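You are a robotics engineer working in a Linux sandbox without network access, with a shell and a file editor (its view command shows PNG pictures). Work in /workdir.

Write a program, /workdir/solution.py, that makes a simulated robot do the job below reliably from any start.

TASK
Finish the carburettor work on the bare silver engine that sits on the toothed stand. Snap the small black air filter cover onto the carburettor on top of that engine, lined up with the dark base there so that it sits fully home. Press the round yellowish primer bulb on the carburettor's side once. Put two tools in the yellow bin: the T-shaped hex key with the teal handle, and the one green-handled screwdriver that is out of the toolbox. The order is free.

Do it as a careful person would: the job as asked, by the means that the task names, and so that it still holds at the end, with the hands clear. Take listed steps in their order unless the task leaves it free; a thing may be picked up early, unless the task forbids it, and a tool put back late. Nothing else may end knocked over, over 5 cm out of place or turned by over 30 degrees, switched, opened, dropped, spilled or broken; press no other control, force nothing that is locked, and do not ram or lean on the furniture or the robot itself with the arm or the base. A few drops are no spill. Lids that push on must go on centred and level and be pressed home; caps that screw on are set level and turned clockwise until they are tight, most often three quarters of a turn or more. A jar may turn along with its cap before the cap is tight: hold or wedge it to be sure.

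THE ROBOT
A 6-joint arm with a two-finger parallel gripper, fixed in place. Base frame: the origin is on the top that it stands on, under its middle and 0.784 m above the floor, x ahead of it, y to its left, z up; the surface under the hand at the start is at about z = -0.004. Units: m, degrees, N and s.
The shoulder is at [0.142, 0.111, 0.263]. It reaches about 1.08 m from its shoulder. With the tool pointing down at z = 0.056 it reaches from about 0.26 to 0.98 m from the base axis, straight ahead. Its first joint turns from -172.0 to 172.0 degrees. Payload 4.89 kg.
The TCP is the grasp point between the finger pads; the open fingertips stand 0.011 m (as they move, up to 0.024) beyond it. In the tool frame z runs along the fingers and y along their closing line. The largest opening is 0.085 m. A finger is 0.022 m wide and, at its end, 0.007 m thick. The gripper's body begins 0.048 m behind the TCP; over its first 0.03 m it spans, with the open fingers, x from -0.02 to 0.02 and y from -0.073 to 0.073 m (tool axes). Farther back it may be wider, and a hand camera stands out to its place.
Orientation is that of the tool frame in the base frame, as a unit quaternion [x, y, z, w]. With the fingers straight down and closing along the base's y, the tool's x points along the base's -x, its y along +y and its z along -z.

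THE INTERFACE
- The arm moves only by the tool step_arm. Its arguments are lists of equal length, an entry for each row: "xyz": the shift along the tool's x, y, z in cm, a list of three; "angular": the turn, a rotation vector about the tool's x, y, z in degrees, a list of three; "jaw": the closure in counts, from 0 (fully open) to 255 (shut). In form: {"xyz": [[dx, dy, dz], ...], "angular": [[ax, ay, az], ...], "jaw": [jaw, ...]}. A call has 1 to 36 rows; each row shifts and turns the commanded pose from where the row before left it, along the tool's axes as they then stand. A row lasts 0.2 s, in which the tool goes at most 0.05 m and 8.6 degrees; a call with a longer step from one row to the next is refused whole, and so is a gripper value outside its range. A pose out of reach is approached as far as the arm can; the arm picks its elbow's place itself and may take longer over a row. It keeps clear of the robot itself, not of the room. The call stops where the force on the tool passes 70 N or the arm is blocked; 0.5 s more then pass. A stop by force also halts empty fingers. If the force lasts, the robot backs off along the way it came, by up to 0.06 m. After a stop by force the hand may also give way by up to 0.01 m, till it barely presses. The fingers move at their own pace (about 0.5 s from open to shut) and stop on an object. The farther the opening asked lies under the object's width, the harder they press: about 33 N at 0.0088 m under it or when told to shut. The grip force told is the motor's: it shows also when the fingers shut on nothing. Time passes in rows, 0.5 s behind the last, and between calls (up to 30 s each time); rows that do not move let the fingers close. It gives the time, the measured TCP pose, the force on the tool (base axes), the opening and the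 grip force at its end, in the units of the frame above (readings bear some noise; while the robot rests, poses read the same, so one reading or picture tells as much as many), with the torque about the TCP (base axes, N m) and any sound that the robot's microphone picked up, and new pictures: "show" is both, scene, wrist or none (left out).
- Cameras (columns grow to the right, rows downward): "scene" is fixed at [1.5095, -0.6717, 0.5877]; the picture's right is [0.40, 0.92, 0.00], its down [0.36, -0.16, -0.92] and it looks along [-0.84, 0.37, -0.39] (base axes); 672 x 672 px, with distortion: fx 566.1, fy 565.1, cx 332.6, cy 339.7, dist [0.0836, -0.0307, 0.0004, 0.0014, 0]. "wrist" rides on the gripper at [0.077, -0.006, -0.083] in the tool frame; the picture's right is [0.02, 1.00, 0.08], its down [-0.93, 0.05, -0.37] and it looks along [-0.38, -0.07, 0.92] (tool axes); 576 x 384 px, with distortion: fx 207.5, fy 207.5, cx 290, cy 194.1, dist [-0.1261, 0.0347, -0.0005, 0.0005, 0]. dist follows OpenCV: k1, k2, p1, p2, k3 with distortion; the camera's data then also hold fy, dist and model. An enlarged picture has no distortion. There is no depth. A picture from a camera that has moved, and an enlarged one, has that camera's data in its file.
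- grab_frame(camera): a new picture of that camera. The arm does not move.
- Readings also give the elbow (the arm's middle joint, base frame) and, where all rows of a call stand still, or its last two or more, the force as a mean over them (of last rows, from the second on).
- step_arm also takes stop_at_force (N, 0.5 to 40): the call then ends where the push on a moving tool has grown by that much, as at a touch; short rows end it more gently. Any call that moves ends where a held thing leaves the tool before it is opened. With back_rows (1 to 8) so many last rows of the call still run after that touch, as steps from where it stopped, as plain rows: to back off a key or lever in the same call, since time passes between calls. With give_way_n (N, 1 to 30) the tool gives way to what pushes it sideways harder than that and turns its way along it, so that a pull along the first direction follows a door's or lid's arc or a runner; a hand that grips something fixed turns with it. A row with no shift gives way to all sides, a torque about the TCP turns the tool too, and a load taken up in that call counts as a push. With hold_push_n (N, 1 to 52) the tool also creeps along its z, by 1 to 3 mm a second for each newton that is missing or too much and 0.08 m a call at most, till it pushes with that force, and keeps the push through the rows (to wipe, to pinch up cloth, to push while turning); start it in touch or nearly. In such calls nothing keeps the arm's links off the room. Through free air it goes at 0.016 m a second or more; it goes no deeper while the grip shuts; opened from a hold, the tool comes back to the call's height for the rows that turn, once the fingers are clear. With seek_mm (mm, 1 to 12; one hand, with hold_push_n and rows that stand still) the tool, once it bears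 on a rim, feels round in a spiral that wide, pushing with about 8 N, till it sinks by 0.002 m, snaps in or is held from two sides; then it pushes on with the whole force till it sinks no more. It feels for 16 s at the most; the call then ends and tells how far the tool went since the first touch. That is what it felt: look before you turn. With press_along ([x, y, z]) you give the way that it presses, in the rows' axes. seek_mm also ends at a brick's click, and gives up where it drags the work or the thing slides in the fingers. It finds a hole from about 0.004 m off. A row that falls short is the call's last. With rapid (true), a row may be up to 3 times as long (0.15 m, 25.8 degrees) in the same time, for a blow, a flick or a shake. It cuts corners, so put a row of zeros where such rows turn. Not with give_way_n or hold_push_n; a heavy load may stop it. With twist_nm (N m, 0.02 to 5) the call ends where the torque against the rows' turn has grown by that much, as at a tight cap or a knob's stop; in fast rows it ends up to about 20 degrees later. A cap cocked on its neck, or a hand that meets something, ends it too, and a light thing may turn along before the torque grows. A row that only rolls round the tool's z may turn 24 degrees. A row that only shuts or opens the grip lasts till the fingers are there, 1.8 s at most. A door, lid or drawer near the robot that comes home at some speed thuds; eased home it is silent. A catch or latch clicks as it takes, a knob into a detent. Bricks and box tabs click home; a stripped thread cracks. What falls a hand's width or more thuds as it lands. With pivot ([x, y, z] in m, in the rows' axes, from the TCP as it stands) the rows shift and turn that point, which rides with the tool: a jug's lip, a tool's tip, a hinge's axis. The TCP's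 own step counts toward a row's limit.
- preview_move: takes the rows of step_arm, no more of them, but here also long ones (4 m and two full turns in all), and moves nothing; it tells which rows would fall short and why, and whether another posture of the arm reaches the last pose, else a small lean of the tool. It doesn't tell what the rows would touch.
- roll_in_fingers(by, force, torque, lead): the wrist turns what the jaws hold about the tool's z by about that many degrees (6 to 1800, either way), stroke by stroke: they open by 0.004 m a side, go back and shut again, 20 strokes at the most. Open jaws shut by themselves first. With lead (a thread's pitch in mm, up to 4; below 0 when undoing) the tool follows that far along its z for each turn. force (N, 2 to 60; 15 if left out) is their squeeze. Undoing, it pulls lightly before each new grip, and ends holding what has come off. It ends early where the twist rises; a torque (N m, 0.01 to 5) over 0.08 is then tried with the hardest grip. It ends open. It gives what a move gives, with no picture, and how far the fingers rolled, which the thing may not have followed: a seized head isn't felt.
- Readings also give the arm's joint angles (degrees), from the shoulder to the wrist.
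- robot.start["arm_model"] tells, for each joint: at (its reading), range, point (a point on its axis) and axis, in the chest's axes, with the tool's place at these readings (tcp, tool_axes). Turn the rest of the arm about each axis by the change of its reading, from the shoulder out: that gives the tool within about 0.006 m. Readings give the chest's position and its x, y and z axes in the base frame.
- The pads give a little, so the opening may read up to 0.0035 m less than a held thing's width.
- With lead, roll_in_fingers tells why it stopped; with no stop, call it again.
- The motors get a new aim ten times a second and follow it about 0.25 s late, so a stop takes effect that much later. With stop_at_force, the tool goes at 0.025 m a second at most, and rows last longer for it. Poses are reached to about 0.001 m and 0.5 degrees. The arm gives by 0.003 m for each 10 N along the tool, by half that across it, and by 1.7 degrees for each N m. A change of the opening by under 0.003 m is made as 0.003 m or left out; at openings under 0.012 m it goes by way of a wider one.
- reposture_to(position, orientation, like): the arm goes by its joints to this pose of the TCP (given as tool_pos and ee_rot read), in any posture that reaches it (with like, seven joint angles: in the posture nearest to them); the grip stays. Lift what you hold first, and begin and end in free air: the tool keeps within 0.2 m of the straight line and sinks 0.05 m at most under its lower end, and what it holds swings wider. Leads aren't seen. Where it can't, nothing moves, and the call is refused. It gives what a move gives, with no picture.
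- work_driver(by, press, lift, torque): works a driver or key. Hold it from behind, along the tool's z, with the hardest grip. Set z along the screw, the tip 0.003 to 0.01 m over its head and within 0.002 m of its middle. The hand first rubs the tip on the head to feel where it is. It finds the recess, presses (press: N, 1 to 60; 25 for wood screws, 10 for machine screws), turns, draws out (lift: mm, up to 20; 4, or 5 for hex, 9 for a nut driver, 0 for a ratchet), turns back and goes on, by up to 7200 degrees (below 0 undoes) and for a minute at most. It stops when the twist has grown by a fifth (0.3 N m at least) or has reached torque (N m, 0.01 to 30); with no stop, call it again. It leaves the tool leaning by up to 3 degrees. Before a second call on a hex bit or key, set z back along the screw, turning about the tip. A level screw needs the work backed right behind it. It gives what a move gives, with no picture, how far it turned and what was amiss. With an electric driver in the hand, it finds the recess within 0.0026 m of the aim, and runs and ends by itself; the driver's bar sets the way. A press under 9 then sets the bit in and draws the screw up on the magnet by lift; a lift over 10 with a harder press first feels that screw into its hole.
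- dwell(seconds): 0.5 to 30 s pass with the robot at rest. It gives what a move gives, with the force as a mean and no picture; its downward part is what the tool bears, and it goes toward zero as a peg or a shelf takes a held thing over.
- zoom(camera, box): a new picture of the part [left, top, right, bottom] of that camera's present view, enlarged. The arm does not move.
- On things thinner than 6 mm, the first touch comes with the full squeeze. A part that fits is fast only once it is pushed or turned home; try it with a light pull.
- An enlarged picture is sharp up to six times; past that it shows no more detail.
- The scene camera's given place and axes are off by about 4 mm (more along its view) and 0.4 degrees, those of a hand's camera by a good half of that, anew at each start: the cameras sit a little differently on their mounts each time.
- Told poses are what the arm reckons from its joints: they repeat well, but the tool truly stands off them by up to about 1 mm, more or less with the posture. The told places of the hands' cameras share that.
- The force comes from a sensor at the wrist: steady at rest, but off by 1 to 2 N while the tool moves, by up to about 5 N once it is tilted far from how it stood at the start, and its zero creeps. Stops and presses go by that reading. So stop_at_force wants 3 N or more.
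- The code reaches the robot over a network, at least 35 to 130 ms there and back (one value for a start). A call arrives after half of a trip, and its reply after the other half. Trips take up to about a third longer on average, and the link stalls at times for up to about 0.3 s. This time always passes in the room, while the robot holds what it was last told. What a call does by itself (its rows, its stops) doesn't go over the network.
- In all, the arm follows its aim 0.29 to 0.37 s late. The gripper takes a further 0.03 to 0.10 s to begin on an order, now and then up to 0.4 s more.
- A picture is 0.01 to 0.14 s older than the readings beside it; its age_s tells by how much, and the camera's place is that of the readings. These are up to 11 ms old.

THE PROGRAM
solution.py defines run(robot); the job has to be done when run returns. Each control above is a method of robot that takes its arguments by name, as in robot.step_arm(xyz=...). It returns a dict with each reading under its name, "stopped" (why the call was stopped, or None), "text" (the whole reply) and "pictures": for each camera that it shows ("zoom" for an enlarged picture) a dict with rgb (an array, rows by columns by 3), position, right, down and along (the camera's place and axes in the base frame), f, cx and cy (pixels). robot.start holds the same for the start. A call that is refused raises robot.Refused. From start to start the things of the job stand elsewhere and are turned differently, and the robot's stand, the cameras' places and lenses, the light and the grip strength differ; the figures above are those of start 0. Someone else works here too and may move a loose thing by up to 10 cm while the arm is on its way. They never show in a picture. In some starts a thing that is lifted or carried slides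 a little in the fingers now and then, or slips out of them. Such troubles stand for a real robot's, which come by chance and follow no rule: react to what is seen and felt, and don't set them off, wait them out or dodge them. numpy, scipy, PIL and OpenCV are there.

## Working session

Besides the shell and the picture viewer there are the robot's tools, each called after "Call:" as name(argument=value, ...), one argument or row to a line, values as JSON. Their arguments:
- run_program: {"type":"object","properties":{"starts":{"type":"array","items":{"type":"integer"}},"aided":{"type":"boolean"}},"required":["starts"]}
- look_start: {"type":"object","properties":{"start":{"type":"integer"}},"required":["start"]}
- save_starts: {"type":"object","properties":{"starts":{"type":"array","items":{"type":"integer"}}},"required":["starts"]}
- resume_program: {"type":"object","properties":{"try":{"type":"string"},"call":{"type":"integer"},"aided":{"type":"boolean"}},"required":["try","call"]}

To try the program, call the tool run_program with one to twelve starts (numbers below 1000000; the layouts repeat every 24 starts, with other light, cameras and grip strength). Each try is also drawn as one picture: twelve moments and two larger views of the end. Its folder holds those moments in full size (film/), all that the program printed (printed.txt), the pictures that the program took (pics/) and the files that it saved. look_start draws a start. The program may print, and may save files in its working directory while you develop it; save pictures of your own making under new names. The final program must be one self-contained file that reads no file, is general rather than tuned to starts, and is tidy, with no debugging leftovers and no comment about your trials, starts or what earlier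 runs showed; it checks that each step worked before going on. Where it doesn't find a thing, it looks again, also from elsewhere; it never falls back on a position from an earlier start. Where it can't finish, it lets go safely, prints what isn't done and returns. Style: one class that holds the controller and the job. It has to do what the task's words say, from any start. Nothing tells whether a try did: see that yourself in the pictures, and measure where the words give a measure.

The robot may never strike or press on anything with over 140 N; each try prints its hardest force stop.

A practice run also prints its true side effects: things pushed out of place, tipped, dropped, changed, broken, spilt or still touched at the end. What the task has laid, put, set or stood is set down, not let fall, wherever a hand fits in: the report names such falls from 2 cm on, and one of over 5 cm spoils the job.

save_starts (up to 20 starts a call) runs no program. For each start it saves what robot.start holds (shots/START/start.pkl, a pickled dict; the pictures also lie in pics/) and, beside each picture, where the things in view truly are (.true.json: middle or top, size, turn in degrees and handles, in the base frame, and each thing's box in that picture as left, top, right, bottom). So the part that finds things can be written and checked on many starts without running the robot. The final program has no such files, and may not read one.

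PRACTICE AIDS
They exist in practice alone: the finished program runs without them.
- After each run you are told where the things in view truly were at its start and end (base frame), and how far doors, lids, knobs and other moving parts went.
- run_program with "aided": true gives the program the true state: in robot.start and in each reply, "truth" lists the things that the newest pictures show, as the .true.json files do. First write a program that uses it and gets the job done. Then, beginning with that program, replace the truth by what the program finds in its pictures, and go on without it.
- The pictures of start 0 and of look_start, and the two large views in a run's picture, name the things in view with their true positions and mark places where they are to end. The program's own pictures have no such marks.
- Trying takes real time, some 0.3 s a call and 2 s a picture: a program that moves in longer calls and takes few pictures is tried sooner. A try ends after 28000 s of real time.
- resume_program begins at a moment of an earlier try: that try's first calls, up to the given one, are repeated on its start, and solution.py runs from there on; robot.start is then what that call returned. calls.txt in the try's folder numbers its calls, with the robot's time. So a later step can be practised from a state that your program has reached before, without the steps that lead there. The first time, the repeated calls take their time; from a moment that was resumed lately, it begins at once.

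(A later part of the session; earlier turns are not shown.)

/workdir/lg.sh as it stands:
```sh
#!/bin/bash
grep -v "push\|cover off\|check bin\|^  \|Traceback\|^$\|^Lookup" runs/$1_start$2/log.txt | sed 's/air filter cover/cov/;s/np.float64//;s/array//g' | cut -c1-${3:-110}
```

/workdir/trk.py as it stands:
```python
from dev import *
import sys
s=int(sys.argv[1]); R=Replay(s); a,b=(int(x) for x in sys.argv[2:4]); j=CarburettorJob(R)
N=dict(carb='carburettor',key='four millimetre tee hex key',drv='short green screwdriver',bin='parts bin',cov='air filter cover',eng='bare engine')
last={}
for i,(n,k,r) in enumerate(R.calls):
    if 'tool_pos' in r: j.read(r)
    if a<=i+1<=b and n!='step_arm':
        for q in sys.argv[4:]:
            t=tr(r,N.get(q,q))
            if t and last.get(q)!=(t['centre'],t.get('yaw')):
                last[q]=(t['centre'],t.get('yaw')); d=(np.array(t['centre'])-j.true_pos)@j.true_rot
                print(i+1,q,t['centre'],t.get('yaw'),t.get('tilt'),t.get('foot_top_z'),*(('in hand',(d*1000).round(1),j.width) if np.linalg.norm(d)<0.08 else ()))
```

Call:
run_program(
  starts=[143,167,215,239,138,162,107,108],
  aided=true,
)

```text
start 143: the program ran to its end; ended at 506 s after 250 calls; force stops 0; side effects: none; picture: runs/048_start143/film.png
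truly, at the start (base frame, m): carburettor middle [0.111, -0.767, 0.268], turned 94.0 degrees; primer bulb middle [0.096, -0.728, 0.264], slid to -0.0 (shut 0.0, open 0.006); four millimetre tee hex key middle [0.188, -0.262, 0.007], turned 65.0 degrees; parts bin middle [0.647, -0.835, 0.066], turned 89.0 degrees; short green screwdriver middle [0.379, -0.488, 0.007], turned 89.0 degrees
truly, at the end (base frame, m): carburettor middle [0.111, -0.768, 0.268], turned 95.0 degrees; primer bulb middle [0.095, -0.729, 0.264], slid to -0.0 (shut 0.0, open 0.006); four millimetre tee hex key middle [0.673, -0.828, 0.012], turned 28.0 degrees; parts bin middle [0.645, -0.839, 0.066], turned 88.0 degrees; short green screwdriver middle [0.685, -0.857, 0.017], turned -153.0 degrees; air filter cover middle [0.116, -0.773, 0.302], turned -86.0 degrees; choke lever middle [0.148, -0.769, 0.277], turned to 0.0 degrees (shut 0.0, open 40.0); intake block middle [0.097, -0.76, 0.239], turned 95.0 degrees; starter cup middle [0.135, -0.765, 0.2], turned to -0.0 degrees (shut 0.0, open 360.0); bare engine middle [0.119, -0.769, 0.204], turned 95.0 degrees; stop switch wire middle [0.091, -0.866, 0.21]; sprocket engine stand middle [0.109, -0.757, 0.068], turned 129.0 degrees
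truly, parts that move: primer bulb slides from 0 (shut) to 6 (open) mm: -0 at the start, -0 to 6 on the way, -0 at the end; choke lever turns from 0 (shut) to 40 (open) degrees: 0 at the start, 0 to 0 on the way, 0 at the end; starter cup turns from 0 (shut) to 360 (open) degrees: 0 at the start, 0 to 0 on the way, -0 at the end; throttle lever turns from 0 (shut) to 60 (open) degrees: -0 at the start, -0 to -0 on the way, -0 at the end

start 167: the program ran to its end; ended at 584 s after 302 calls; force stops 0; side effects: none; picture: runs/048_start167/film.png
truly, at the start (base frame, m): carburettor middle [0.111, -0.767, 0.268], turned 94.0 degrees; primer bulb middle [0.096, -0.728, 0.264], slid to -0.0 (shut 0.0, open 0.006); four millimetre tee hex key middle [0.188, -0.262, 0.007], turned 65.0 degrees; parts bin middle [0.647, -0.835, 0.066], turned 89.0 degrees; short green screwdriver middle [0.379, -0.488, 0.007], turned 89.0 degrees; choke lever middle [0.148, -0.768, 0.277], turned to 0.0 degrees (shut 0.0, open 40.0); spark plug boot middle [-0.052, -0.331, 0.152], turned 149.0 degrees; ignition lead middle [-0.059, -0.374, 0.129]; intake block middle [0.098, -0.759, 0.239], turned 94.0 degrees; spare engine spark plug middle [-0.055, -0.325, 0.131], turned 149.0 degrees
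truly, at the end (base frame, m): carburettor middle [0.109, -0.769, 0.268], turned 94.0 degrees; primer bulb middle [0.093, -0.729, 0.264], slid to -0.0 (shut 0.0, open 0.006); four millimetre tee hex key middle [0.683, -0.822, 0.012], turned 29.0 degrees; parts bin middle [0.653, -0.835, 0.066], turned 89.0 degrees; short green screwdriver middle [0.687, -0.862, 0.018], turned -151.0 degrees; air filter cover middle [0.114, -0.773, 0.302], turned -85.0 degrees; choke lever middle [0.146, -0.769, 0.277], turned to 0.0 degrees (shut 0.0, open 40.0); right carburettor screw middle [0.084, -0.753, 0.265], turned 95.0 degrees; throttle lever middle [0.071, -0.753, 0.264], turned to -0.0 degrees (shut 0.0, open 60.0); intake block middle [0.097, -0.76, 0.239], turned 95.0 degrees; starter cup middle [0.135, -0.765, 0.2], turned to -0.0 degrees (shut 0.0, open 360.0); bare engine middle [0.119, -0.769, 0.204], turned 95.0 degrees; stop switch wire middle [0.091, -0.866, 0.21]; spark plug middle [0.026, -0.759, 0.188], turned 95.0 degrees; sprocket engine stand middle [0.109, -0.757, 0.068], turned 129.0 degrees
truly, parts that move: primer bulb slides from 0 (shut) to 6 (open) mm: -0 at the start, -0 to 6 on the way, -0 at the end; choke lever turns from 0 (shut) to 40 (open) degrees: 0 at the start, 0 to 0 on the way, 0 at the end; starter cup turns from 0 (shut) to 360 (open) degrees: 0 at the start, 0 to 0 on the way, -0 at the end; throttle lever turns from 0 (shut) to 60 (open) degrees: -0 at the start, -0 to -0 on the way, -0 at the end

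start 215: the program ran to its end; ended at 981 s after 525 calls; force stops 0; side effects: parts bin was pushed out of place; picture: runs/048_start215/film.png
truly, at the start (base frame, m): carburettor middle [0.111, -0.767, 0.268], turned 94.0 degrees; primer bulb middle [0.096, -0.728, 0.264], slid to -0.0 (shut 0.0, open 0.006); four millimetre tee hex key middle [0.188, -0.262, 0.007], turned 65.0 degrees; parts bin middle [0.647, -0.835, 0.066], turned 89.0 degrees; short green screwdriver middle [0.379, -0.488, 0.007], turned 89.0 degrees; throttle lever middle [0.073, -0.751, 0.264], turned to -0.0 degrees (shut 0.0, open 60.0); left carburettor screw middle [0.11, -0.767, 0.265], turned 94.0 degrees; intake block middle [0.098, -0.759, 0.239], turned 94.0 degrees; spark plug middle [0.027, -0.757, 0.188], turned 94.0 degrees; bare engine middle [0.12, -0.768, 0.204], turned 94.0 degrees; starter cup middle [0.135, -0.765, 0.2], turned to 0.0 degrees (shut 0.0, open 360.0); ignition lead middle [-0.059, -0.374, 0.129]; spark plug boot middle [-0.052, -0.331, 0.152], turned 149.0 degrees; spare engine cover screw middle [-0.103, -0.315, 0.136], turned 149.0 degrees; stop switch wire middle [0.09, -0.865, 0.21]
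truly, at the end (base frame, m): carburettor middle [0.109, -0.769, 0.268], turned 94.0 degrees; primer bulb middle [0.094, -0.729, 0.264], slid to -0.0 (shut 0.0, open 0.006); four millimetre tee hex key middle [0.475, -0.713, 0.009], turned 156.0 degrees; parts bin middle [0.509, -0.717, 0.066], turned 89.0 degrees; short green screwdriver middle [0.478, -0.715, 0.019], turned 24.0 degrees; air filter cover middle [0.114, -0.773, 0.302], turned -86.0 degrees; starter cup middle [0.135, -0.765, 0.2], turned to -0.0 degrees (shut 0.0, open 360.0); intake block middle [0.097, -0.76, 0.239], turned 94.0 degrees; bare engine middle [0.119, -0.769, 0.204], turned 95.0 degrees; throttle lever middle [0.071, -0.753, 0.264], turned to -0.0 degrees (shut 0.0, open 60.0); stop switch wire middle [0.091, -0.866, 0.21]
truly, parts that move: primer bulb slides from 0 (shut) to 6 (open) mm: -0 at the start, -0 to 6 on the way, -0 at the end; throttle lever turns from 0 (shut) to 60 (open) degrees: -0 at the start, -0 to -0 on the way, -0 at the end; starter cup turns from 0 (shut) to 360 (open) degrees: 0 at the start, 0 to 0 on the way, -0 at the end; choke lever turns from 0 (shut) to 40 (open) degrees: 0 at the start, 0 to 0 on the way, 0 at the end
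Trying again: the fingers met something over the yellow bin.
Trying again: the fingers met something over the yellow bin.
Trying again: the yellow bin seems to have been moved.
Trying again: the screwdriver met something on its way down.
Trying again: the screwdriver met something on its way down.
Trying again: the screwdriver met something on its way down.
Trying again: the screwdriver met something on its way down.
Trying again: the screwdriver met something on its way down.
Trying again: the bin is not back in its place.
Trying again: the bin is not back in its place.
Trying again: no way to slide the yellow bin.
Trying again: no way to slide the yellow bin.
Trying again: no way to slide the yellow bin.
Trying again: no way to slide the yellow bin.
Trying again: the air filter cover slipped out of the fingers.
Trying again: no way to slide the yellow bin.
Trying again: no way to slide the yellow bin.
Trying again: no way to slide the yellow bin.
Trying again: no way to slide the yellow bin.
Trying again: no way to slide the yellow bin.
Trying again: no way to slide the yellow bin.
Not done: putting the bin back.

start 239: the program ran to its end; ended at 519 s after 274 calls; force stops 0; side effects: none; picture: runs/048_start239/film.png
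truly, at the start (base frame, m): carburettor middle [0.111, -0.767, 0.268], turned 94.0 degrees; primer bulb middle [0.096, -0.728, 0.264], slid to -0.0 (shut 0.0, open 0.006); four millimetre tee hex key middle [0.188, -0.262, 0.007], turned 65.0 degrees; parts bin middle [0.647, -0.835, 0.066], turned 89.0 degrees; short green screwdriver middle [0.379, -0.488, 0.007], turned 89.0 degrees; choke lever middle [0.148, -0.768, 0.277], turned to 0.0 degrees (shut 0.0, open 40.0); right carburettor screw middle [0.085, -0.752, 0.265], turned 94.0 degrees; left carburettor screw middle [0.11, -0.767, 0.265], turned 94.0 degrees; throttle lever middle [0.073, -0.751, 0.264], turned to -0.0 degrees (shut 0.0, open 60.0); intake block middle [0.098, -0.759, 0.239], turned 94.0 degrees; starter cup middle [0.135, -0.765, 0.2], turned to 0.0 degrees (shut 0.0, open 360.0); bare engine middle [0.12, -0.768, 0.204], turned 94.0 degrees; spark plug middle [0.027, -0.757, 0.188], turned 94.0 degrees
truly, at the end (base frame, m): carburettor middle [0.112, -0.768, 0.268], turned 94.0 degrees; primer bulb middle [0.097, -0.729, 0.264], slid to -0.0 (shut 0.0, open 0.006); four millimetre tee hex key middle [0.641, -0.826, 0.012], turned 149.0 degrees; parts bin middle [0.647, -0.837, 0.066], turned 89.0 degrees; short green screwdriver middle [0.608, -0.863, 0.011], turned -32.0 degrees; air filter cover middle [0.117, -0.773, 0.302], turned -86.0 degrees; choke lever middle [0.149, -0.769, 0.277], turned to 0.0 degrees (shut 0.0, open 40.0); intake block middle [0.098, -0.76, 0.239], turned 94.0 degrees; starter cup middle [0.135, -0.765, 0.2], turned to 0.0 degrees (shut 0.0, open 360.0); bare engine middle [0.119, -0.769, 0.204], turned 94.0 degrees; stop switch wire middle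 [0.091, -0.866, 0.21]; sprocket engine stand middle [0.109, -0.757, 0.068], turned 129.0 degrees
truly, parts that move: primer bulb slides from 0 (shut) to 6 (open) mm: -0 at the start, -0 to 6 on the way, -0 at the end; choke lever turns from 0 (shut) to 40 (open) degrees: 0 at the start, 0 to 0 on the way, 0 at the end; throttle lever turns from 0 (shut) to 60 (open) degrees: -0 at the start, -0 to -0 on the way, -0 at the end; starter cup turns from 0 (shut) to 360 (open) degrees: 0 at the start, 0 to 0 on the way, 0 at the end
Trying again: stopped on the way: the arm fell short.
Trying again: the yellow bin seems to have been moved.
Trying again: the yellow bin seems to have been moved.

start 138: the program ran to its end; ended at 430 s after 210 calls; force stops 0; side effects: none; picture: runs/048_start138/film.png
truly, at the start (base frame, m): carburettor middle [0.35, -0.81, 0.262], turned -130.0 degrees; primer bulb middle [0.334, -0.849, 0.258], slid to -0.0 (shut 0.0, open 0.006); four millimetre tee hex key middle [0.033, -1.108, 0.001], turned -108.0 degrees; parts bin middle [0.1, -0.329, 0.05], turned 83.0 degrees; short green screwdriver middle [0.145, -0.731, 0.001], turned -143.0 degrees; choke lever middle [0.324, -0.784, 0.271], turned to 0.0 degrees (shut 0.0, open 40.0); stop switch wire middle [0.433, -0.753, 0.204]; left carburettor screw middle [0.35, -0.811, 0.258], turned -130.0 degrees; starter cup middle [0.331, -0.795, 0.194], turned to 0.0 degrees (shut 0.0, open 360.0); intake block middle [0.354, -0.825, 0.233], turned -130.0 degrees; right carburettor screw middle [0.358, -0.839, 0.258], turned -130.0 degrees; bare engine middle [0.345, -0.803, 0.197], turned -130.0 degrees; wire brush middle [0.566, -0.313, 0.074], turned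 78.0 degrees
truly, at the end (base frame, m): carburettor middle [0.351, -0.811, 0.262], turned -129.0 degrees; primer bulb middle [0.335, -0.85, 0.258], slid to -0.0 (shut 0.0, open 0.006); four millimetre tee hex key middle [0.116, -0.35, 0.005], turned -156.0 degrees; parts bin middle [0.1, -0.329, 0.05], turned 83.0 degrees; short green screwdriver middle [0.076, -0.32, 0.004], turned -157.0 degrees; air filter cover middle [0.35, -0.805, 0.296], turned 49.0 degrees; choke lever middle [0.324, -0.785, 0.271], turned to 0.0 degrees (shut 0.0, open 40.0); right carburettor screw middle [0.359, -0.839, 0.258], turned -129.0 degrees; throttle lever middle [0.368, -0.848, 0.258], turned to -0.0 degrees (shut 0.0, open 60.0); intake block middle [0.354, -0.825, 0.233], turned -129.0 degrees; starter cup middle [0.331, -0.795, 0.194], turned to -0.0 degrees (shut 0.0, open 360.0); bare engine middle [0.345, -0.803, 0.197], turned -130.0 degrees; stop switch wire middle [0.433, -0.753, 0.204]; spark plug middle [0.404, -0.875, 0.182], turned -130.0 degrees; sprocket engine stand middle [0.345, -0.819, 0.062], turned -95.0 degrees
truly, parts that move: primer bulb slides from 0 (shut) to 6 (open) mm: -0 at the start, -0 to 5.5 on the way, -0 at the end; choke lever turns from 0 (shut) to 40 (open) degrees: 0 at the start, 0 to 0 on the way, 0 at the end; starter cup turns from 0 (shut) to 360 (open) degrees: 0 at the start, 0 to 0 on the way, -0 at the end; red pliers handle turns from 0 (shut) to 32 (open) degrees: 0 at the start, 0 to 0 on the way, 0 at the end; throttle lever turns from 0 (shut) to 60 (open) degrees: -0 at the start, -0 to -0 on the way, -0 at the end; teal pliers handle turns from 0 (shut) to 32 (open) degrees: -0 at the start, -0 to -0 on the way, -0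 at the end; toolbox lid turns from 0 (shut) to 180 (open) degrees: 180 at the start, 180 to 180 on the way, 180 at the end; toolbox hasp turns from 186 (shut) to 0 (open) degrees: -0 at the start, -0 to -0 on the way, -0 at the end

start 162: the program ran to its end; ended at 1213 s after 499 calls; force stops 0; side effects: none; picture: runs/048_start162/film.png
truly, at the start (base frame, m): carburettor middle [0.35, -0.81, 0.262], turned -130.0 degrees; primer bulb middle [0.334, -0.85, 0.258], slid to -0.0 (shut 0.0, open 0.006); four millimetre tee hex key middle [0.033, -1.108, 0.001], turned -108.0 degrees; parts bin middle [0.099, -0.329, 0.05], turned 83.0 degrees; short green screwdriver middle [0.144, -0.731, 0.001], turned -143.0 degrees; choke lever middle [0.323, -0.784, 0.271], turned to 0.0 degrees (shut 0.0, open 40.0)
truly, at the end (base frame, m): carburettor middle [0.351, -0.812, 0.262], turned -130.0 degrees; primer bulb middle [0.335, -0.851, 0.258], slid to -0.0 (shut 0.0, open 0.006); four millimetre tee hex key middle [-0.038, -0.918, 0.001], turned -112.0 degrees; parts bin middle [0.099, -0.329, 0.05], turned 83.0 degrees; short green screwdriver middle [0.407, 0.529, 0.005], turned 39.0 degrees; oily cotton rag middle [0.13, -0.856, 0.007]; choke lever middle [0.325, -0.785, 0.271], turned to 0.0 degrees (shut 0.0, open 40.0); starter cup middle [0.331, -0.795, 0.194], turned to -0.0 degrees (shut 0.0, open 360.0); intake block middle [0.355, -0.826, 0.233], turned -129.0 degrees; air filter cover middle [0.351, -0.805, 0.296], turned 50.0 degrees; bare engine middle [0.345, -0.803, 0.197], turned -129.0 degrees; sprocket engine stand middle [0.344, -0.819, 0.062], turned -95.0 degrees; throttle lever middle [0.368, -0.849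, 0.258], turned to -0.0 degrees (shut 0.0, open 60.0); ignition lead middle [0.201, -1.211, 0.123]; spark plug boot middle [0.166, -1.238, 0.146], turned -75.0 degrees; spare engine spark plug middle [0.164, -1.244, 0.125], turned -75.0 degrees
truly, parts that move: primer bulb slides from 0 (shut) to 6 (open) mm: -0 at the start, -0 to 6 on the way, -0 at the end; choke lever turns from 0 (shut) to 40 (open) degrees: 0 at the start, 0 to 0 on the way, 0 at the end; throttle lever turns from 0 (shut) to 60 (open) degrees: -0 at the start, -0 to -0 on the way, -0 at the end; starter cup turns from 0 (shut) to 360 (open) degrees: 0 at the start, 0 to 0 on the way, -0 at the end; toolbox lid turns from 0 (shut) to 180 (open) degrees: 180 at the start, 180 to 180 on the way, 180 at the end; toolbox hasp turns from 186 (shut) to 0 (open) degrees: -0 at the start, -0 to -0 on the way, -0 at the end; red pliers handle turns from 0 (shut) to 32 (open) degrees: 0 at the start, 0 to 0 on the way, 0 at the end
Giving up for now: the yellow bin is nowhere to be seen.
Trying again: the air filter cover slipped out of the fingers.
Trying again: the fingers missed the hex key.
Trying again: the hex key seems to have been moved.
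Trying again: the fingers missed the hex key.
Trying again: the fingers missed the hex key.
Trying again: the fingers missed the hex key.
Trying again: the fingers missed the hex key.
Not done: putting the hex key into the bin.

start 107: the program ran to its end; ended at 371 s after 220 calls; force stops 0; side effects: none; picture: runs/048_start107/film.png
truly, at the start (base frame, m): carburettor middle [0.522, -0.199, 0.261], turned 58.0 degrees; primer bulb middle [0.533, -0.158, 0.258], slid to -0.0 (shut 0.0, open 0.006); four millimetre tee hex key middle [0.813, 0.165, 0.0], turned 179.0 degrees; parts bin middle [0.889, -0.508, 0.049], turned -23.0 degrees; short green screwdriver middle [0.914, -0.257, 0.0], turned 31.0 degrees; right carburettor screw middle [0.51, -0.171, 0.258], turned 58.0 degrees; throttle lever middle [0.5, -0.164, 0.258], turned to -0.0 degrees (shut 0.0, open 60.0); left carburettor screw middle [0.522, -0.198, 0.258], turned 58.0 degrees; choke lever middle [0.552, -0.221, 0.27], turned to 0.0 degrees (shut 0.0, open 40.0); intake block middle [0.516, -0.184, 0.233], turned 58.0 degrees; spark plug middle [0.46, -0.142, 0.182], turned 58.0 degrees; starter cup middle [0.543, -0.211, 0.194], turned to 0.0 degrees (shut 0.0, open 360.0); bare engine middle [0.529, -0.205, 0.197], turned 58.0 degrees; stop switch wire middle [0.448, -0.267, 0.204]; sprocket engine stand middle [0.527, -0.19, 0.062], turned 93.0 degrees
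truly, at the end (base frame, m): carburettor middle [0.521, -0.199, 0.261], turned 58.0 degrees; primer bulb middle [0.532, -0.158, 0.258], slid to -0.0 (shut 0.0, open 0.006); four millimetre tee hex key middle [0.902, -0.505, 0.004], turned 37.0 degrees; parts bin middle [0.89, -0.507, 0.049], turned -23.0 degrees; short green screwdriver middle [0.887, -0.456, 0.004], turned -143.0 degrees; air filter cover middle [0.523, -0.205, 0.295], turned -122.0 degrees; choke lever middle [0.551, -0.221, 0.27], turned to 0.0 degrees (shut 0.0, open 40.0); throttle lever middle [0.5, -0.164, 0.258], turned to -0.0 degrees (shut 0.0, open 60.0); intake block middle [0.516, -0.184, 0.233], turned 59.0 degrees; starter cup middle [0.543, -0.211, 0.194], turned to 0.0 degrees (shut 0.0, open 360.0); bare engine middle [0.528, -0.205, 0.197], turned 59.0 degrees; stop switch wire middle [0.448, -0.267, 0.204]; spark plug middle [0.46, -0.142, 0.182], turned 59.0 degrees; sprocket engine stand middle [0.527, -0.19, 0.062], turned 93.0 degrees
truly, parts that move: primer bulb slides from 0 (shut) to 6 (open) mm: -0 at the start, -0 to 6 on the way, -0 at the end; throttle lever turns from 0 (shut) to 60 (open) degrees: -0 at the start, -0 to -0 on the way, -0 at the end; choke lever turns from 0 (shut) to 40 (open) degrees: 0 at the start, 0 to 0 on the way, 0 at the end; starter cup turns from 0 (shut) to 360 (open) degrees: 0 at the start, 0 to 0 on the way, 0 at the end

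start 108: the program ran to its end; ended at 337 s after 164 calls; force stops 0; side effects: none; picture: runs/048_start108/film.png
truly, at the start (base frame, m): carburettor middle [0.849, -0.231, 0.261], turned -78.0 degrees; primer bulb middle [0.87, -0.268, 0.258], slid to -0.0 (shut 0.0, open 0.006); four millimetre tee hex key middle [0.757, -0.697, 0.0], turned 76.0 degrees; parts bin middle [0.306, -0.284, 0.052], turned 124.0 degrees; short green screwdriver middle [0.696, -0.485, 0.0], turned 132.0 degrees
truly, at the end (base frame, m): carburettor middle [0.85, -0.229, 0.261], turned -81.0 degrees; primer bulb middle [0.869, -0.267, 0.258], slid to -0.0 (shut 0.0, open 0.006); four millimetre tee hex key middle [0.321, -0.289, 0.004], turned 3.0 degrees; parts bin middle [0.306, -0.284, 0.052], turned 124.0 degrees; short green screwdriver middle [0.347, -0.247, 0.004], turned 174.0 degrees; air filter cover middle [0.845, -0.226, 0.295], turned 102.0 degrees; choke lever middle [0.813, -0.232, 0.27], turned to 0.0 degrees (shut 0.0, open 40.0); throttle lever middle [0.889, -0.242, 0.258], turned to -0.0 degrees (shut 0.0, open 60.0); intake block middle [0.864, -0.236, 0.233], turned -77.0 degrees; starter cup middle [0.826, -0.237, 0.194], turned to 0.0 degrees (shut 0.0, open 360.0); bare engine middle [0.841, -0.231, 0.197], turned -77.0 degrees; stop switch wire middle [0.854, -0.13, 0.204]; spark plug middle [0.934, -0.227, 0.182], turned -77.0 degrees; sprocket engine stand middle [0.852, -0.241, 0.062], turned -43.0 degrees
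truly, parts that move: primer bulb slides from 0 (shut) to 6 (open) mm: -0 at the start, -0 to 6 on the way, -0 at the end; choke lever turns from 0 (shut) to 40 (open) degrees: 0 at the start, 0 to 0 on the way, 0 at the end; throttle lever turns from 0 (shut) to 60 (open) degrees: -0 at the start, -0 to -0 on the way, -0 at the end; starter cup turns from 0 (shut) to 360 (open) degrees: 0 at the start, 0 to 0 on the way, 0 at the end
```

```bash
cd /workdir && ./lg.sh 048 162 125 | head -64
```

```text
[21] base [ 0.3499 -0.8034  0.2858  4.0213] 1.1216
[23] base [ 0.3506 -0.8055  0.286   4.0214] 1.4223
[25] base [ 0.3494 -0.8019  0.2854  4.0232] 1.3939
[27] base [ 0.3472 -0.8048  0.2856  4.0206] 1.5116
[27] mount [-1.4162 -1.0723  4.7073 -1.8449  3.3065  2.2146] res 1.5691
[37] table -0.0068 -0.0074
[42] bulb True 8.9262 0.0082 -0.2094
[49] bin [ 0.4032  0.5224 -0.0074  1.5601] [0.1437 0.2471 0.1076] 0.5278
[49] plan hex key 0.4986 ((0.0), ([-0.028 , -0.    ,  0.0255]), ([ 0.,  0., -1.]))
[55] hex key [ 0.033  -1.109  -0.0074  4.3942] 1.112
[55] plan hex key inf None
[55] shift hex key 12 ((1.24), ([-0.0417,  0.2364,  0.    ]))
[73] dragged [0.0004 0.0001 0.0003] [ 3.56 -5.94  6.7 ]
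[80] hex key [-0.0171 -0.8695 -0.0074  4.2486] 1.1731
[80] plan hex key 0.4986 ((0.0), ([-0.028 , -0.    ,  0.0255]), ([ 0.,  0., -1.]))
[82] hex key [-0.0181 -0.8701 -0.0074  4.2354] 1.1214
[90] gripped hex key 0.0045 [-0.26  0.09 -0.08] 30.0 [-0.0007 -0.0003 -0.0001]
[91] berth [-0.003  -0.002   0.0285] 60.0 [ 0.  0. -1.]
[98] bin [ 0.4673  0.5802 -0.0074  6.267 ] [0.1437 0.247  0.1076] 0.3821
[102] bin [ 0.4233  0.5479 -0.0074  4.6985] [0.1437 0.2469 0.1076] 0.4029
[115] bin [ 0.4117  0.5392 -0.0074  4.7819] [0.1437 0.2456 0.1075] 0.2199
[123] bin [ 0.8078 -0.3049 -0.0074  4.7167] [0.1436 0.2469 0.1075] 0.2958
[136] bin [ 0.3913  0.5736 -0.0074 -2.0217] [0.1437 0.2473 0.1076] 0.1805
[140] bin [ 0.4379  0.5621 -0.0074  0.7539] [0.1437 0.2471 0.1076] 0.2689
[144] bin [ 0.4182  0.5287 -0.0074 -1.617 ] [0.1437 0.2456 0.1075] 0.2989
[157] bin [ 0.4705  0.5788 -0.0074  3.1239] [0.1437 0.2465 0.1075] 0.4377
[161] bin [ 0.4445  0.5476 -0.0074  0.6317] [0.1437 0.2472 0.1076] 0.2113
[166] bin [ 0.4125  0.5304 -0.0074 -1.5815] [0.1437 0.247  0.1076] 0.37
[179] bin [ 0.4722  0.5866 -0.0074  3.1246] [0.1436 0.2467 0.1075] 0.3818
[183] bin [ 0.3904  0.549  -0.0074 -0.009 ] [0.1437 0.2472 0.1076] 0.4258
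[187] bin [ 0.4502  0.5969 -0.0074  2.5291] [0.1437 0.2472 0.1076] 0.2169
[187] !! Giving up for now: the yellow bin is nowhere to be seen.
[193] put down hex key [-0.0058  0.0019  0.0422] [-1.76  0.63  6.54]
[196] plan screwdriver 0.2513 ((0.25132741228718347), ([-0.0319, -0.    ,  0.0275]), ([-0.2079,  0.    , -0.9781]))
[202] screwdriver [ 0.1433 -0.7297 -0.0074  3.7309] 1.063
[202] plan screwdriver 0.2513 ((0.25132741228718347), ([-0.0319, -0.    ,  0.0275]), ([-0.2079,  0.    , -0.9781]))
[204] screwdriver [ 0.1435 -0.7301 -0.0074  3.7426] 1.0627
[212] gripped screwdriver 0.0189 [-0.97  0.32  1.61] 33.8 [-0.0001  0.0002 -0.0001]
[213] berth [-0.0115  0.022   0.0305] -230.0 [-0.1607 -0.1319 -0.9781]
[218] put down screwdriver [-0.002   0.0009  0.0041] [-1.14 -0.7   4.99]
[226] bin [ 0.4103  0.5352 -0.0074  1.5649] [0.1437 0.2471 0.1076] 0.3498
[247] bin [ 0.4176  0.6461 -0.0074  1.5563] [0.1437 0.2456 0.1075] 0.3721
[251] bin [ 0.3998  0.5701 -0.0074 -1.0874] [0.1437 0.2471 0.1076] 0.1803
[255] bin [ 0.3956  0.5228 -0.0074 -1.5887] [0.1437 0.2471 0.1075] 0.4431
[268] bin [ 0.3646  0.5794 -0.0074  3.1374] [0.1437 0.2472 0.1076] 0.3451
[272] bin [ 0.4317  0.5708 -0.0074  1.1146] [0.1437 0.2471 0.1076] 0.1465
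[276] bin [ 0.4361  0.6234 -0.0074 -1.5882] [0.1437 0.2486 0.1076] 0.3153
[289] bin [ 0.4526  0.5676 -0.0074  3.1224] [0.1437 0.247  0.1075] 0.4666
[290] screwdriver [ 0.439   0.5661 -0.0044  2.2777] 0.061
[290] screwdriver [ 0.4204  0.5357 -0.0044  0.635 ] 0.7063
[293] base [ 0.3506 -0.8037  0.2808  4.0249] 1.3062
[298] cov [ 0.5068 -0.6745 -0.0074  4.6308] 0.9628 0.883
[298] plan cov 0.4975 ((0.4974520181994711), ([-0.    ,  0.008 ,  0.0193]), ([ 0., -0., -1.]))
[300] cov [ 0.5068 -0.6755 -0.0074  4.5648] 1.0256 1.0983
[307] gripped cov 0.0624 [-0.88 -0.38  0.67] 33.9 [0.     0.0002 0.0002]
[308] !! Trying again: the cov slipped out of the fingers.
[313] base [ 0.3504 -0.804   0.2807  4.0237] 1.3162
[318] cov [ 0.5012 -0.6755 -0.0074  4.5725] 1.1289 1.0889
[318] plan cov 0.5287 ((0.5286958529566924), ([-0.    ,  0.008 ,  0.0193]), ([ 0., -0., -1.]))
[320] cov [ 0.5021 -0.6759 -0.0074  4.5519] 1.0296 1.0633
[328] gripped cov 0.0624 [-0.57 -0.5   0.69] 33.8 [ 0.0007 -0.0005  0.0001]
[331] put down cov [ 0.0001 -0.0006  0.0102] [-2.62  1.    6.31]
[340] cov [ 0.5007 -0.6764 -0.0074  4.5551] 1.2215 1.0507
[340] plan cov 0.6037 ((0.6037413865998057), ([-0.    ,  0.003 ,  0.0215]), ([ 0.    , -0.2079, -0.9781]))
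```

View /workdir/runs/048_start162/film.png

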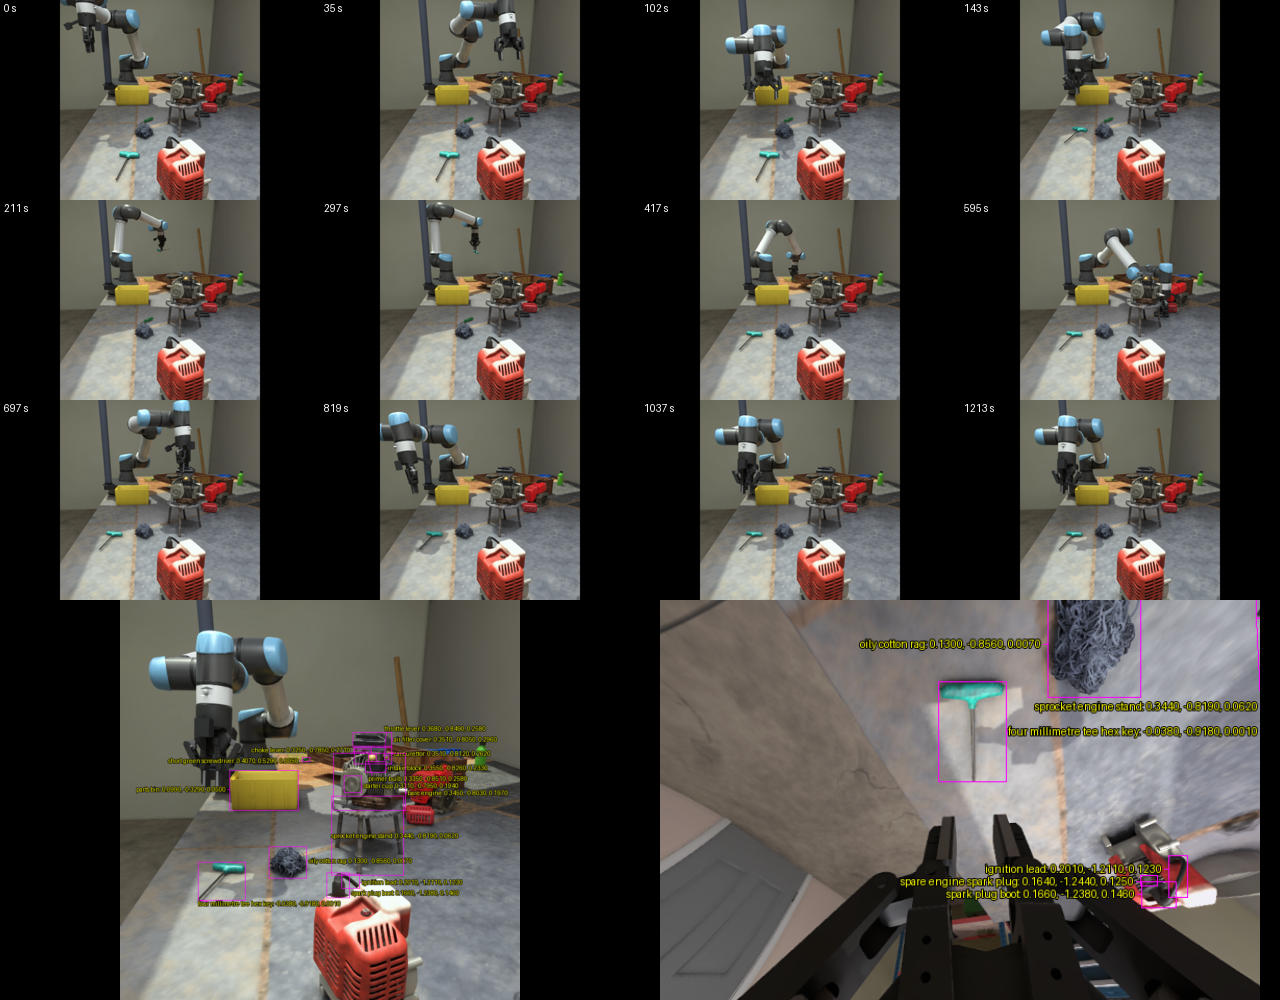

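```bash
cd /workdir && python trk.py 162 85 210 key | cut -c1-150; ./lg.sh 048 215 125 | sed -n 7,75p | grep -v "cov \["; python trk.py 215 90 400 drv bin | cut -c1-150
```

```text
94 key [0.426, 0.507, 0.136] -31.0 11 [0.115, 0.158] in hand [-26.8  -0.2  14.6] 0.0045
96 key [0.513, 0.431, 0.362] -40.0 12 [0.341, 0.384] in hand [-26.9  -0.3  14.7] 0.0045
98 key [0.544, 0.465, 0.362] -40.0 12 [0.34, 0.384] in hand [-26.7   0.   14.3] 0.0045
100 key [0.552, 0.466, 0.362] -40.0 12 [0.34, 0.384] in hand [-27.1   0.4  14.6] 0.0045
102 key [0.583, 0.499, 0.362] -40.0 12 [0.34, 0.384] in hand [-27.2  -0.1  14.4] 0.0045
105 key [0.382, 0.697, 0.472] 65.0 18 [0.439, 0.505] in hand [-26.7   0.2  14.3] 0.0045
107 key [0.342, 0.718, 0.473] 65.0 18 [0.439, 0.506] in hand [-26.7   0.3  13.8] 0.0045
109 key [0.26, 0.433, 0.469] 65.0 29 [0.434, 0.503] in hand [-27.5   0.3  13.1] 0.0038
111 key [0.22, 0.453, 0.468] 65.0 29 [0.434, 0.502] in hand [-26.5   0.2  13.7] 0.0038
113 key [0.492, 0.445, 0.354] -42.0 19 [0.324, 0.384] in hand [-26.8   0.3  12.5] 0.0038
115 key [0.522, 0.477, 0.362] -42.0 19 [0.332, 0.392] in hand [-27.5   0.2  12.6] 0.0038
117 key [0.269, -0.001, 0.37] -100.0 37 [0.316, 0.424] in hand [-24.   -0.7   5.3] 0.0038
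119 key [0.314, -0.011, 0.37] -100.0 37 [0.316, 0.424] in hand [-24.1   0.3   5. ] 0.0038
121 key [0.906, 0.082, 0.383] 5.0 48 [0.318, 0.448] in hand [-24.    0.2   4.7] 0.0038
123 key [0.909, 0.127, 0.376] 5.0 48 [0.311, 0.441] in hand [-24.5  -0.    5.4] 0.0038
126 key [0.684, 0.439, 0.482] 35.0 43 [0.418, 0.546] in hand [-24.1   0.3   4.2] 0.0038
128 key [0.659, 0.476, 0.483] 35.0 45 [0.418, 0.549] in hand [-22.9  -0.2   3.7] 0.0038
130 key [0.445, 0.271, 0.479] 35.0 39 [0.421, 0.537] in hand [-23.4   0.2   3.3] 0.0038
132 key [0.421, 0.309, 0.479] 35.0 39 [0.421, 0.536] in hand [-22.7   0.1   2.8] 0.0038
134 key [0.531, 0.572, 0.378] 20.0 43 [0.314, 0.441] in hand [-21.2  -0.2  -0.1] 0.0038
136 key [0.544, 0.529, 0.378] 20.0 43 [0.314, 0.441] in hand [-21.2  -0.3  -0.2] 0.0038
138 key [0.331, 0.644, 0.377] 140.0 44 [0.314, 0.441] in hand [-21.2   0.2   0.8] 0.0038
140 key [0.3, 0.612, 0.377] 140.0 44 [0.313, 0.44] in hand [-21.9  -0.2   0. ] 0.0038
142 key [0.413, 0.393, 0.347] -97.0 45 [0.288, 0.406] in hand [-21.4  -0.3  -0.3] 0.0038
144 key [0.457, 0.384, 0.342] -97.0 45 [0.283, 0.401] in hand [-20.7  -0.7  -0.8] 0.0038
147 key [0.524, 0.041, 0.486] 5.0 51 [0.415, 0.557] in hand [-17.6   0.6  -3.8] 0.0038
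149 key [0.522, 0.085, 0.486] 4.0 51 [0.415, 0.557] in hand [-17.5  -0.5  -4.1] 0.0038
151 key [0.812, 0.066, 0.489] 4.0 57 [0.413, 0.565] in hand [-17.3   0.2  -3.8] 0.0038
153 key [0.808, 0.111, 0.491] 4.0 60 [0.414, 0.568] in hand [-15.9  -0.2  -5.6] 0.0038
155 key [0.56, 0.564, 0.4] 10.0 60 [0.325, 0.476] in hand [-13.8  -0.4  -7.1] 0.0038
157 key [0.573, 0.522, 0.396] 10.0 60 [0.321, 0.471] in hand [-13.9   0.2  -7.5] 0.0038
159 key [0.397, 0.588, 0.401] 151.0 71 [0.318, 0.483] in hand [-11.9  -0.1  -9.1] 0.0038
161 key [0.368, 0.553, 0.395] 153.0 73 [0.312, 0.478] in hand [-9.5  0.4 -9.5] 0.0038
164 key [0.338, 0.411, 0.386] -120.0 62 [0.308, 0.464] in hand [-9.9 -0.4 -9. ] 0.0038
166 key [0.376, 0.386, 0.386] -120.0 62 [0.308, 0.464] in hand [-10.1  -0.3  -9. ] 0.0038
169 key [0.472, -0.194, 0.491] -26.0 61 [0.413, 0.569] in hand [-8.7  0.1 -9.1] 0.0038
171 key [0.494, -0.154, 0.49] -26.0 61 [0.412, 0.568] in hand [-9.6  0.5 -8.5] 0.0038
173 key [0.734, -0.317, 0.493] -26.0 68 [0.413, 0.572] in hand [-9.6 -0.  -9.6] 0.0038
175 key [0.756, -0.277, 0.492] -26.0 68 [0.413, 0.572] in hand [-9.7  0.5 -8.6] 0.0038
177 key [0.564, 0.559, 0.388] 0.0 67 [0.309, 0.468] in hand [-5.6  0.  -9.4] 0.0038
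179 key [0.561, 0.514, 0.388] 0.0 67 [0.309, 0.468] in hand [-5.6  0.3 -9.2] 0.0038
181 key [0.4, 0.56, 0.408] 158.0 88 [0.329, 0.487] in hand [-5.3  0.5 -9.6] 0.0038
183 key [0.36, 0.541, 0.405] 158.0 88 [0.326, 0.484] in hand [-5.7  0.3 -9.8] 0.0038
185 key [0.419, 0.467, 0.388] -120.0 66 [0.309, 0.468] in hand [-5.4 -0.  -9.5] 0.0038
187 key [0.457, 0.442, 0.387] -120.0 66 [0.308, 0.467] in hand [-5.3 -0.  -9.2] 0.0038
199 key [-0.038, -0.918, 0.001] -112.0 0 [-0.008, 0.01]
[49] bulb True 9.48 0.0081 0.0
[56] bin [ 0.6328 -0.8324 -0.0011 -1.5858] [0.1356 0.2075 0.1452] 0.6349
[56] plan hex key 1.5 None
[61] hex key [ 0.1857 -0.2597 -0.0011  1.1322] 1.148
[66] screwdriver [ 0.3798 -0.4879 -0.0011  1.5456] 1.2512
[75] bin [ 0.6331 -0.8315 -0.0011 -1.5872] [0.1355 0.2074 0.1451] 0.6541
[75] shift yellow bin 12 ((0.8), ([-0.1157,  0.1379,  0.    ]))
[79] !! Trying again: the fingers met something over the yellow bin.
[81] plan hex key 1.5 None
[86] bin [ 0.6331 -0.8314 -0.0011 -1.589 ] [0.1354 0.2074 0.1452] 0.6487
[86] shift yellow bin 12 ((0.81), ([-0.09  ,  0.1559,  0.    ]))
[90] !! Trying again: the fingers met something over the yellow bin.
[92] plan hex key 1.5 None
[97] bin [ 0.6344 -0.8305 -0.0011  1.5594] [0.1354 0.2076 0.1451] 0.661
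[97] shift yellow bin 12 ((0.84), ([-0.09  ,  0.1559,  0.    ]))
[107] gripped yellow bin 0.003 [-0.57  0.14 -0.43] 29.7 [0.0005 0.0004 0.0001]
[118] bin [ 0.5356 -0.6771 -0.0011 -1.5842] [0.1364 0.2063 0.1449] 0.614
[123] hex key [ 0.1855 -0.2603 -0.0011  1.1302] 1.0614
[123] plan hex key 1.6955 ((0.20031664553853878), ([-0.028 ,  0.    ,  0.0255]), ([ 0., -0., -1.]))
[125] hex key [ 0.1858 -0.2634 -0.0011  1.1609] 0.9947
[133] gripped hex key 0.0044 [ 0.23 -0.32 -0.4 ] 30.5 [ 0.0004 -0.      0.    ]
[134] berth [-0.0019  0.0137  0.0331] 240.0 [-0.1029  0.0612 -0.9928]
[146] put down hex key [ 0.0017 -0.0004 -0.0043] [-1.56  2.4   8.64]
[154] bin [ 0.544  -0.6749 -0.0011  1.5712] [0.1359 0.2078 0.1454] 0.659
[155] hex key [ 0.5473 -0.6776  0.0101  5.6104] 0.2213
[155] hex key [ 0.5391 -0.6675  0.0101  2.6064] 0.9656
[155] plan screwdriver 1.6169 ((0.12566370614359174), ([-0.0332, -0.    ,  0.0267]), ([-0.1045,  0.    , -0.9945]))
[160] screwdriver [ 0.3793 -0.4878 -0.0011  1.5456] 1.1483
[160] plan screwdriver 1.6169 ((0.12566370614359174), ([-0.0332, -0.    ,  0.0267]), ([-0.1045,  0.    , -0.9945]))
[162] screwdriver [ 0.3784 -0.4885 -0.0011  1.5698] 1.2204
[169] gripped screwdriver 0.0189 [ 0.15 -0.28  0.55] 33.3 [0.0003 0.0001 0.0002]
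[170] berth [ 0.0125 -0.0451  0.0295] -60.8998 [ 0.0161  0.181  -0.9834]
[177] bin [ 0.5445 -0.6768 -0.0011  1.5514] [0.1358 0.2075 0.1453] 0.7403
[177] !! Trying again: the yellow bin seems to have been moved.
[178] berth [ 0.0125 -0.0451  0.0295] -60.8998 [ 0.0197  0.1806 -0.9834]
[181] put down screwdriver [0.0014 0.0011 0.0186] [-0.1  0.4  0.2]
[181] !! Trying again: the screwdriver met something on its way down.
[183] berth [ 0.0125 -0.0451  0.0295] -60.8998 [ 0.0197  0.1806 -0.9834]
[186] put down screwdriver [-0.0002  0.0011  0.0185] [ 0.6 -0.2  1.4]
[186] !! Trying again: the screwdriver met something on its way down.
[197] put down screwdriver [ 0.0002  0.0001 -0.0018] [ 0.04 -0.59  5.07]
[200] plan screwdriver 1.6169 ((0.12566370614359174), ([-0.0332, -0.    ,  0.0267]), ([-0.1045,  0.    , -0.9945]))
[206] screwdriver [ 0.3838 -0.4878 -0.0011  1.5633] 1.2643
[206] plan screwdriver 1.6169 ((0.12566370614359174), ([-0.0332, -0.    ,  0.0267]), ([-0.1045,  0.    , -0.9945]))
[208] screwdriver [ 0.3824 -0.4886 -0.0011  1.5867] 1.2224
[216] gripped screwdriver 0.0189 [-0.18 -0.73  0.65] 34.0 [-0.      0.0002 -0.0005]
[217] berth [ 0.0125 -0.0451  0.0295] -60.8998 [ 0.0197  0.1806 -0.9834]
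[221] put down screwdriver [-0.0006  0.0008  0.0184] [0.4 0.3 0.6]
[221] !! Trying again: the screwdriver met something on its way down.
[223] berth [ 0.0125 -0.0451  0.0295] -60.8998 [ 0.0197  0.1806 -0.9834]
[226] put down screwdriver [-0.0002  0.0016  0.0185] [0.2 0.2 1.1]
[226] !! Trying again: the screwdriver met something on its way down.
[228] berth [ 0.0125 -0.0451  0.0295] -60.8998 [ 0.0197  0.1806 -0.9834]
[231] put down screwdriver [0.0004 0.0016 0.0186] [ 0.5 -0.5  0.1]
[231] !! Trying again: the screwdriver met something on its way down.
[239] put down screwdriver [0.0004 0.0014 0.0014] [-0.13 -0.29  7.28]
[247] bin [ 0.5739 -0.6824 -0.0011  1.5738] [0.1364 0.2077 0.1457] 0.6603
[247] astray [-0.0605  0.1481  0.      0.0144]
[247] shift yellow bin 12 ((0.5), ([ 0.0615, -0.1481,  0.    ]))
[257] gripped yellow bin 0.003 [ 0.23 -0.89 -0.5 ] 29.1 [ 0.0009 -0.0003 -0.0007]
[268] bin [ 0.5986 -0.8296 -0.0011 -1.587 ] [0.1352 0.2075 0.1451] 0.6613
[268] astray [-0.0359  0.0009  0.     -3.1464]
[268] !! Trying again: the bin is not back in its place.
[274] bin [ 0.6043 -0.8292 -0.0011  1.5536] [0.1354 0.2077 0.1452] 0.6233
[274] astray [-0.0301  0.0013  0.     -0.0058]
[274] shift yellow bin 12 ((0.5), ([ 0.0298, -0.0013,  0.    ]))
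[283] gripped yellow bin 0.003 [ 1.14 -0.58 -0.52] 29.5 [ 0.0003 -0.0003  0.0003]
[294] bin [ 0.6314 -0.8306 -0.0011 -1.5962] [0.1354 0.2074 0.1451] 0.6528
95 drv [0.379, -0.488, 0.007] 89.0 0 [-0.002, 0.015]
95 bin [0.647, -0.835, 0.066] 89.0 0 [-0.002, 0.133]
116 bin [0.558, -0.678, 0.066] 89.0 0 [-0.002, 0.133]
173 drv [0.56, -0.677, 0.175] -151.0 17 [0.163, 0.188] in hand [-35.3   0.5  15.4] 0.0189
175 drv [0.399, -0.729, 0.365] -160.0 10 [0.35, 0.379] in hand [-35.3   0.   15.4] 0.0189
177 drv [0.384, -0.686, 0.366] -160.0 13 [0.351, 0.38] in hand [-35.2   0.5  15.1] 0.0185
180 drv [0.56, -0.678, 0.175] -152.0 21 [0.162, 0.188] in hand [-35.4  -0.6  15.2] 0.0185
185 drv [0.559, -0.679, 0.175] -151.0 26 [0.162, 0.189] in hand [-35.6  -0.4  15.3] 0.0181
203 drv [0.383, -0.488, 0.007] 90.0 0 [-0.002, 0.015]
220 drv [0.559, -0.679, 0.176] -151.0 17 [0.164, 0.187] in hand [-35.1  -0.2  14.3] 0.0189
225 drv [0.559, -0.678, 0.176] -152.0 20 [0.164, 0.188] in hand [-35.5   0.1  14.1] 0.0185
230 drv [0.56, -0.678, 0.176] -151.0 20 [0.164, 0.187] in hand [-35.2   0.3  14. ] 0.0185
245 drv [0.378, -0.488, 0.007] 91.0 60 [-0.006, 0.019]
266 bin [0.618, -0.833, 0.066] 89.0 0 [-0.002, 0.133]
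292 bin [0.645, -0.834, 0.066] 88.0 0 [-0.002, 0.133]
```

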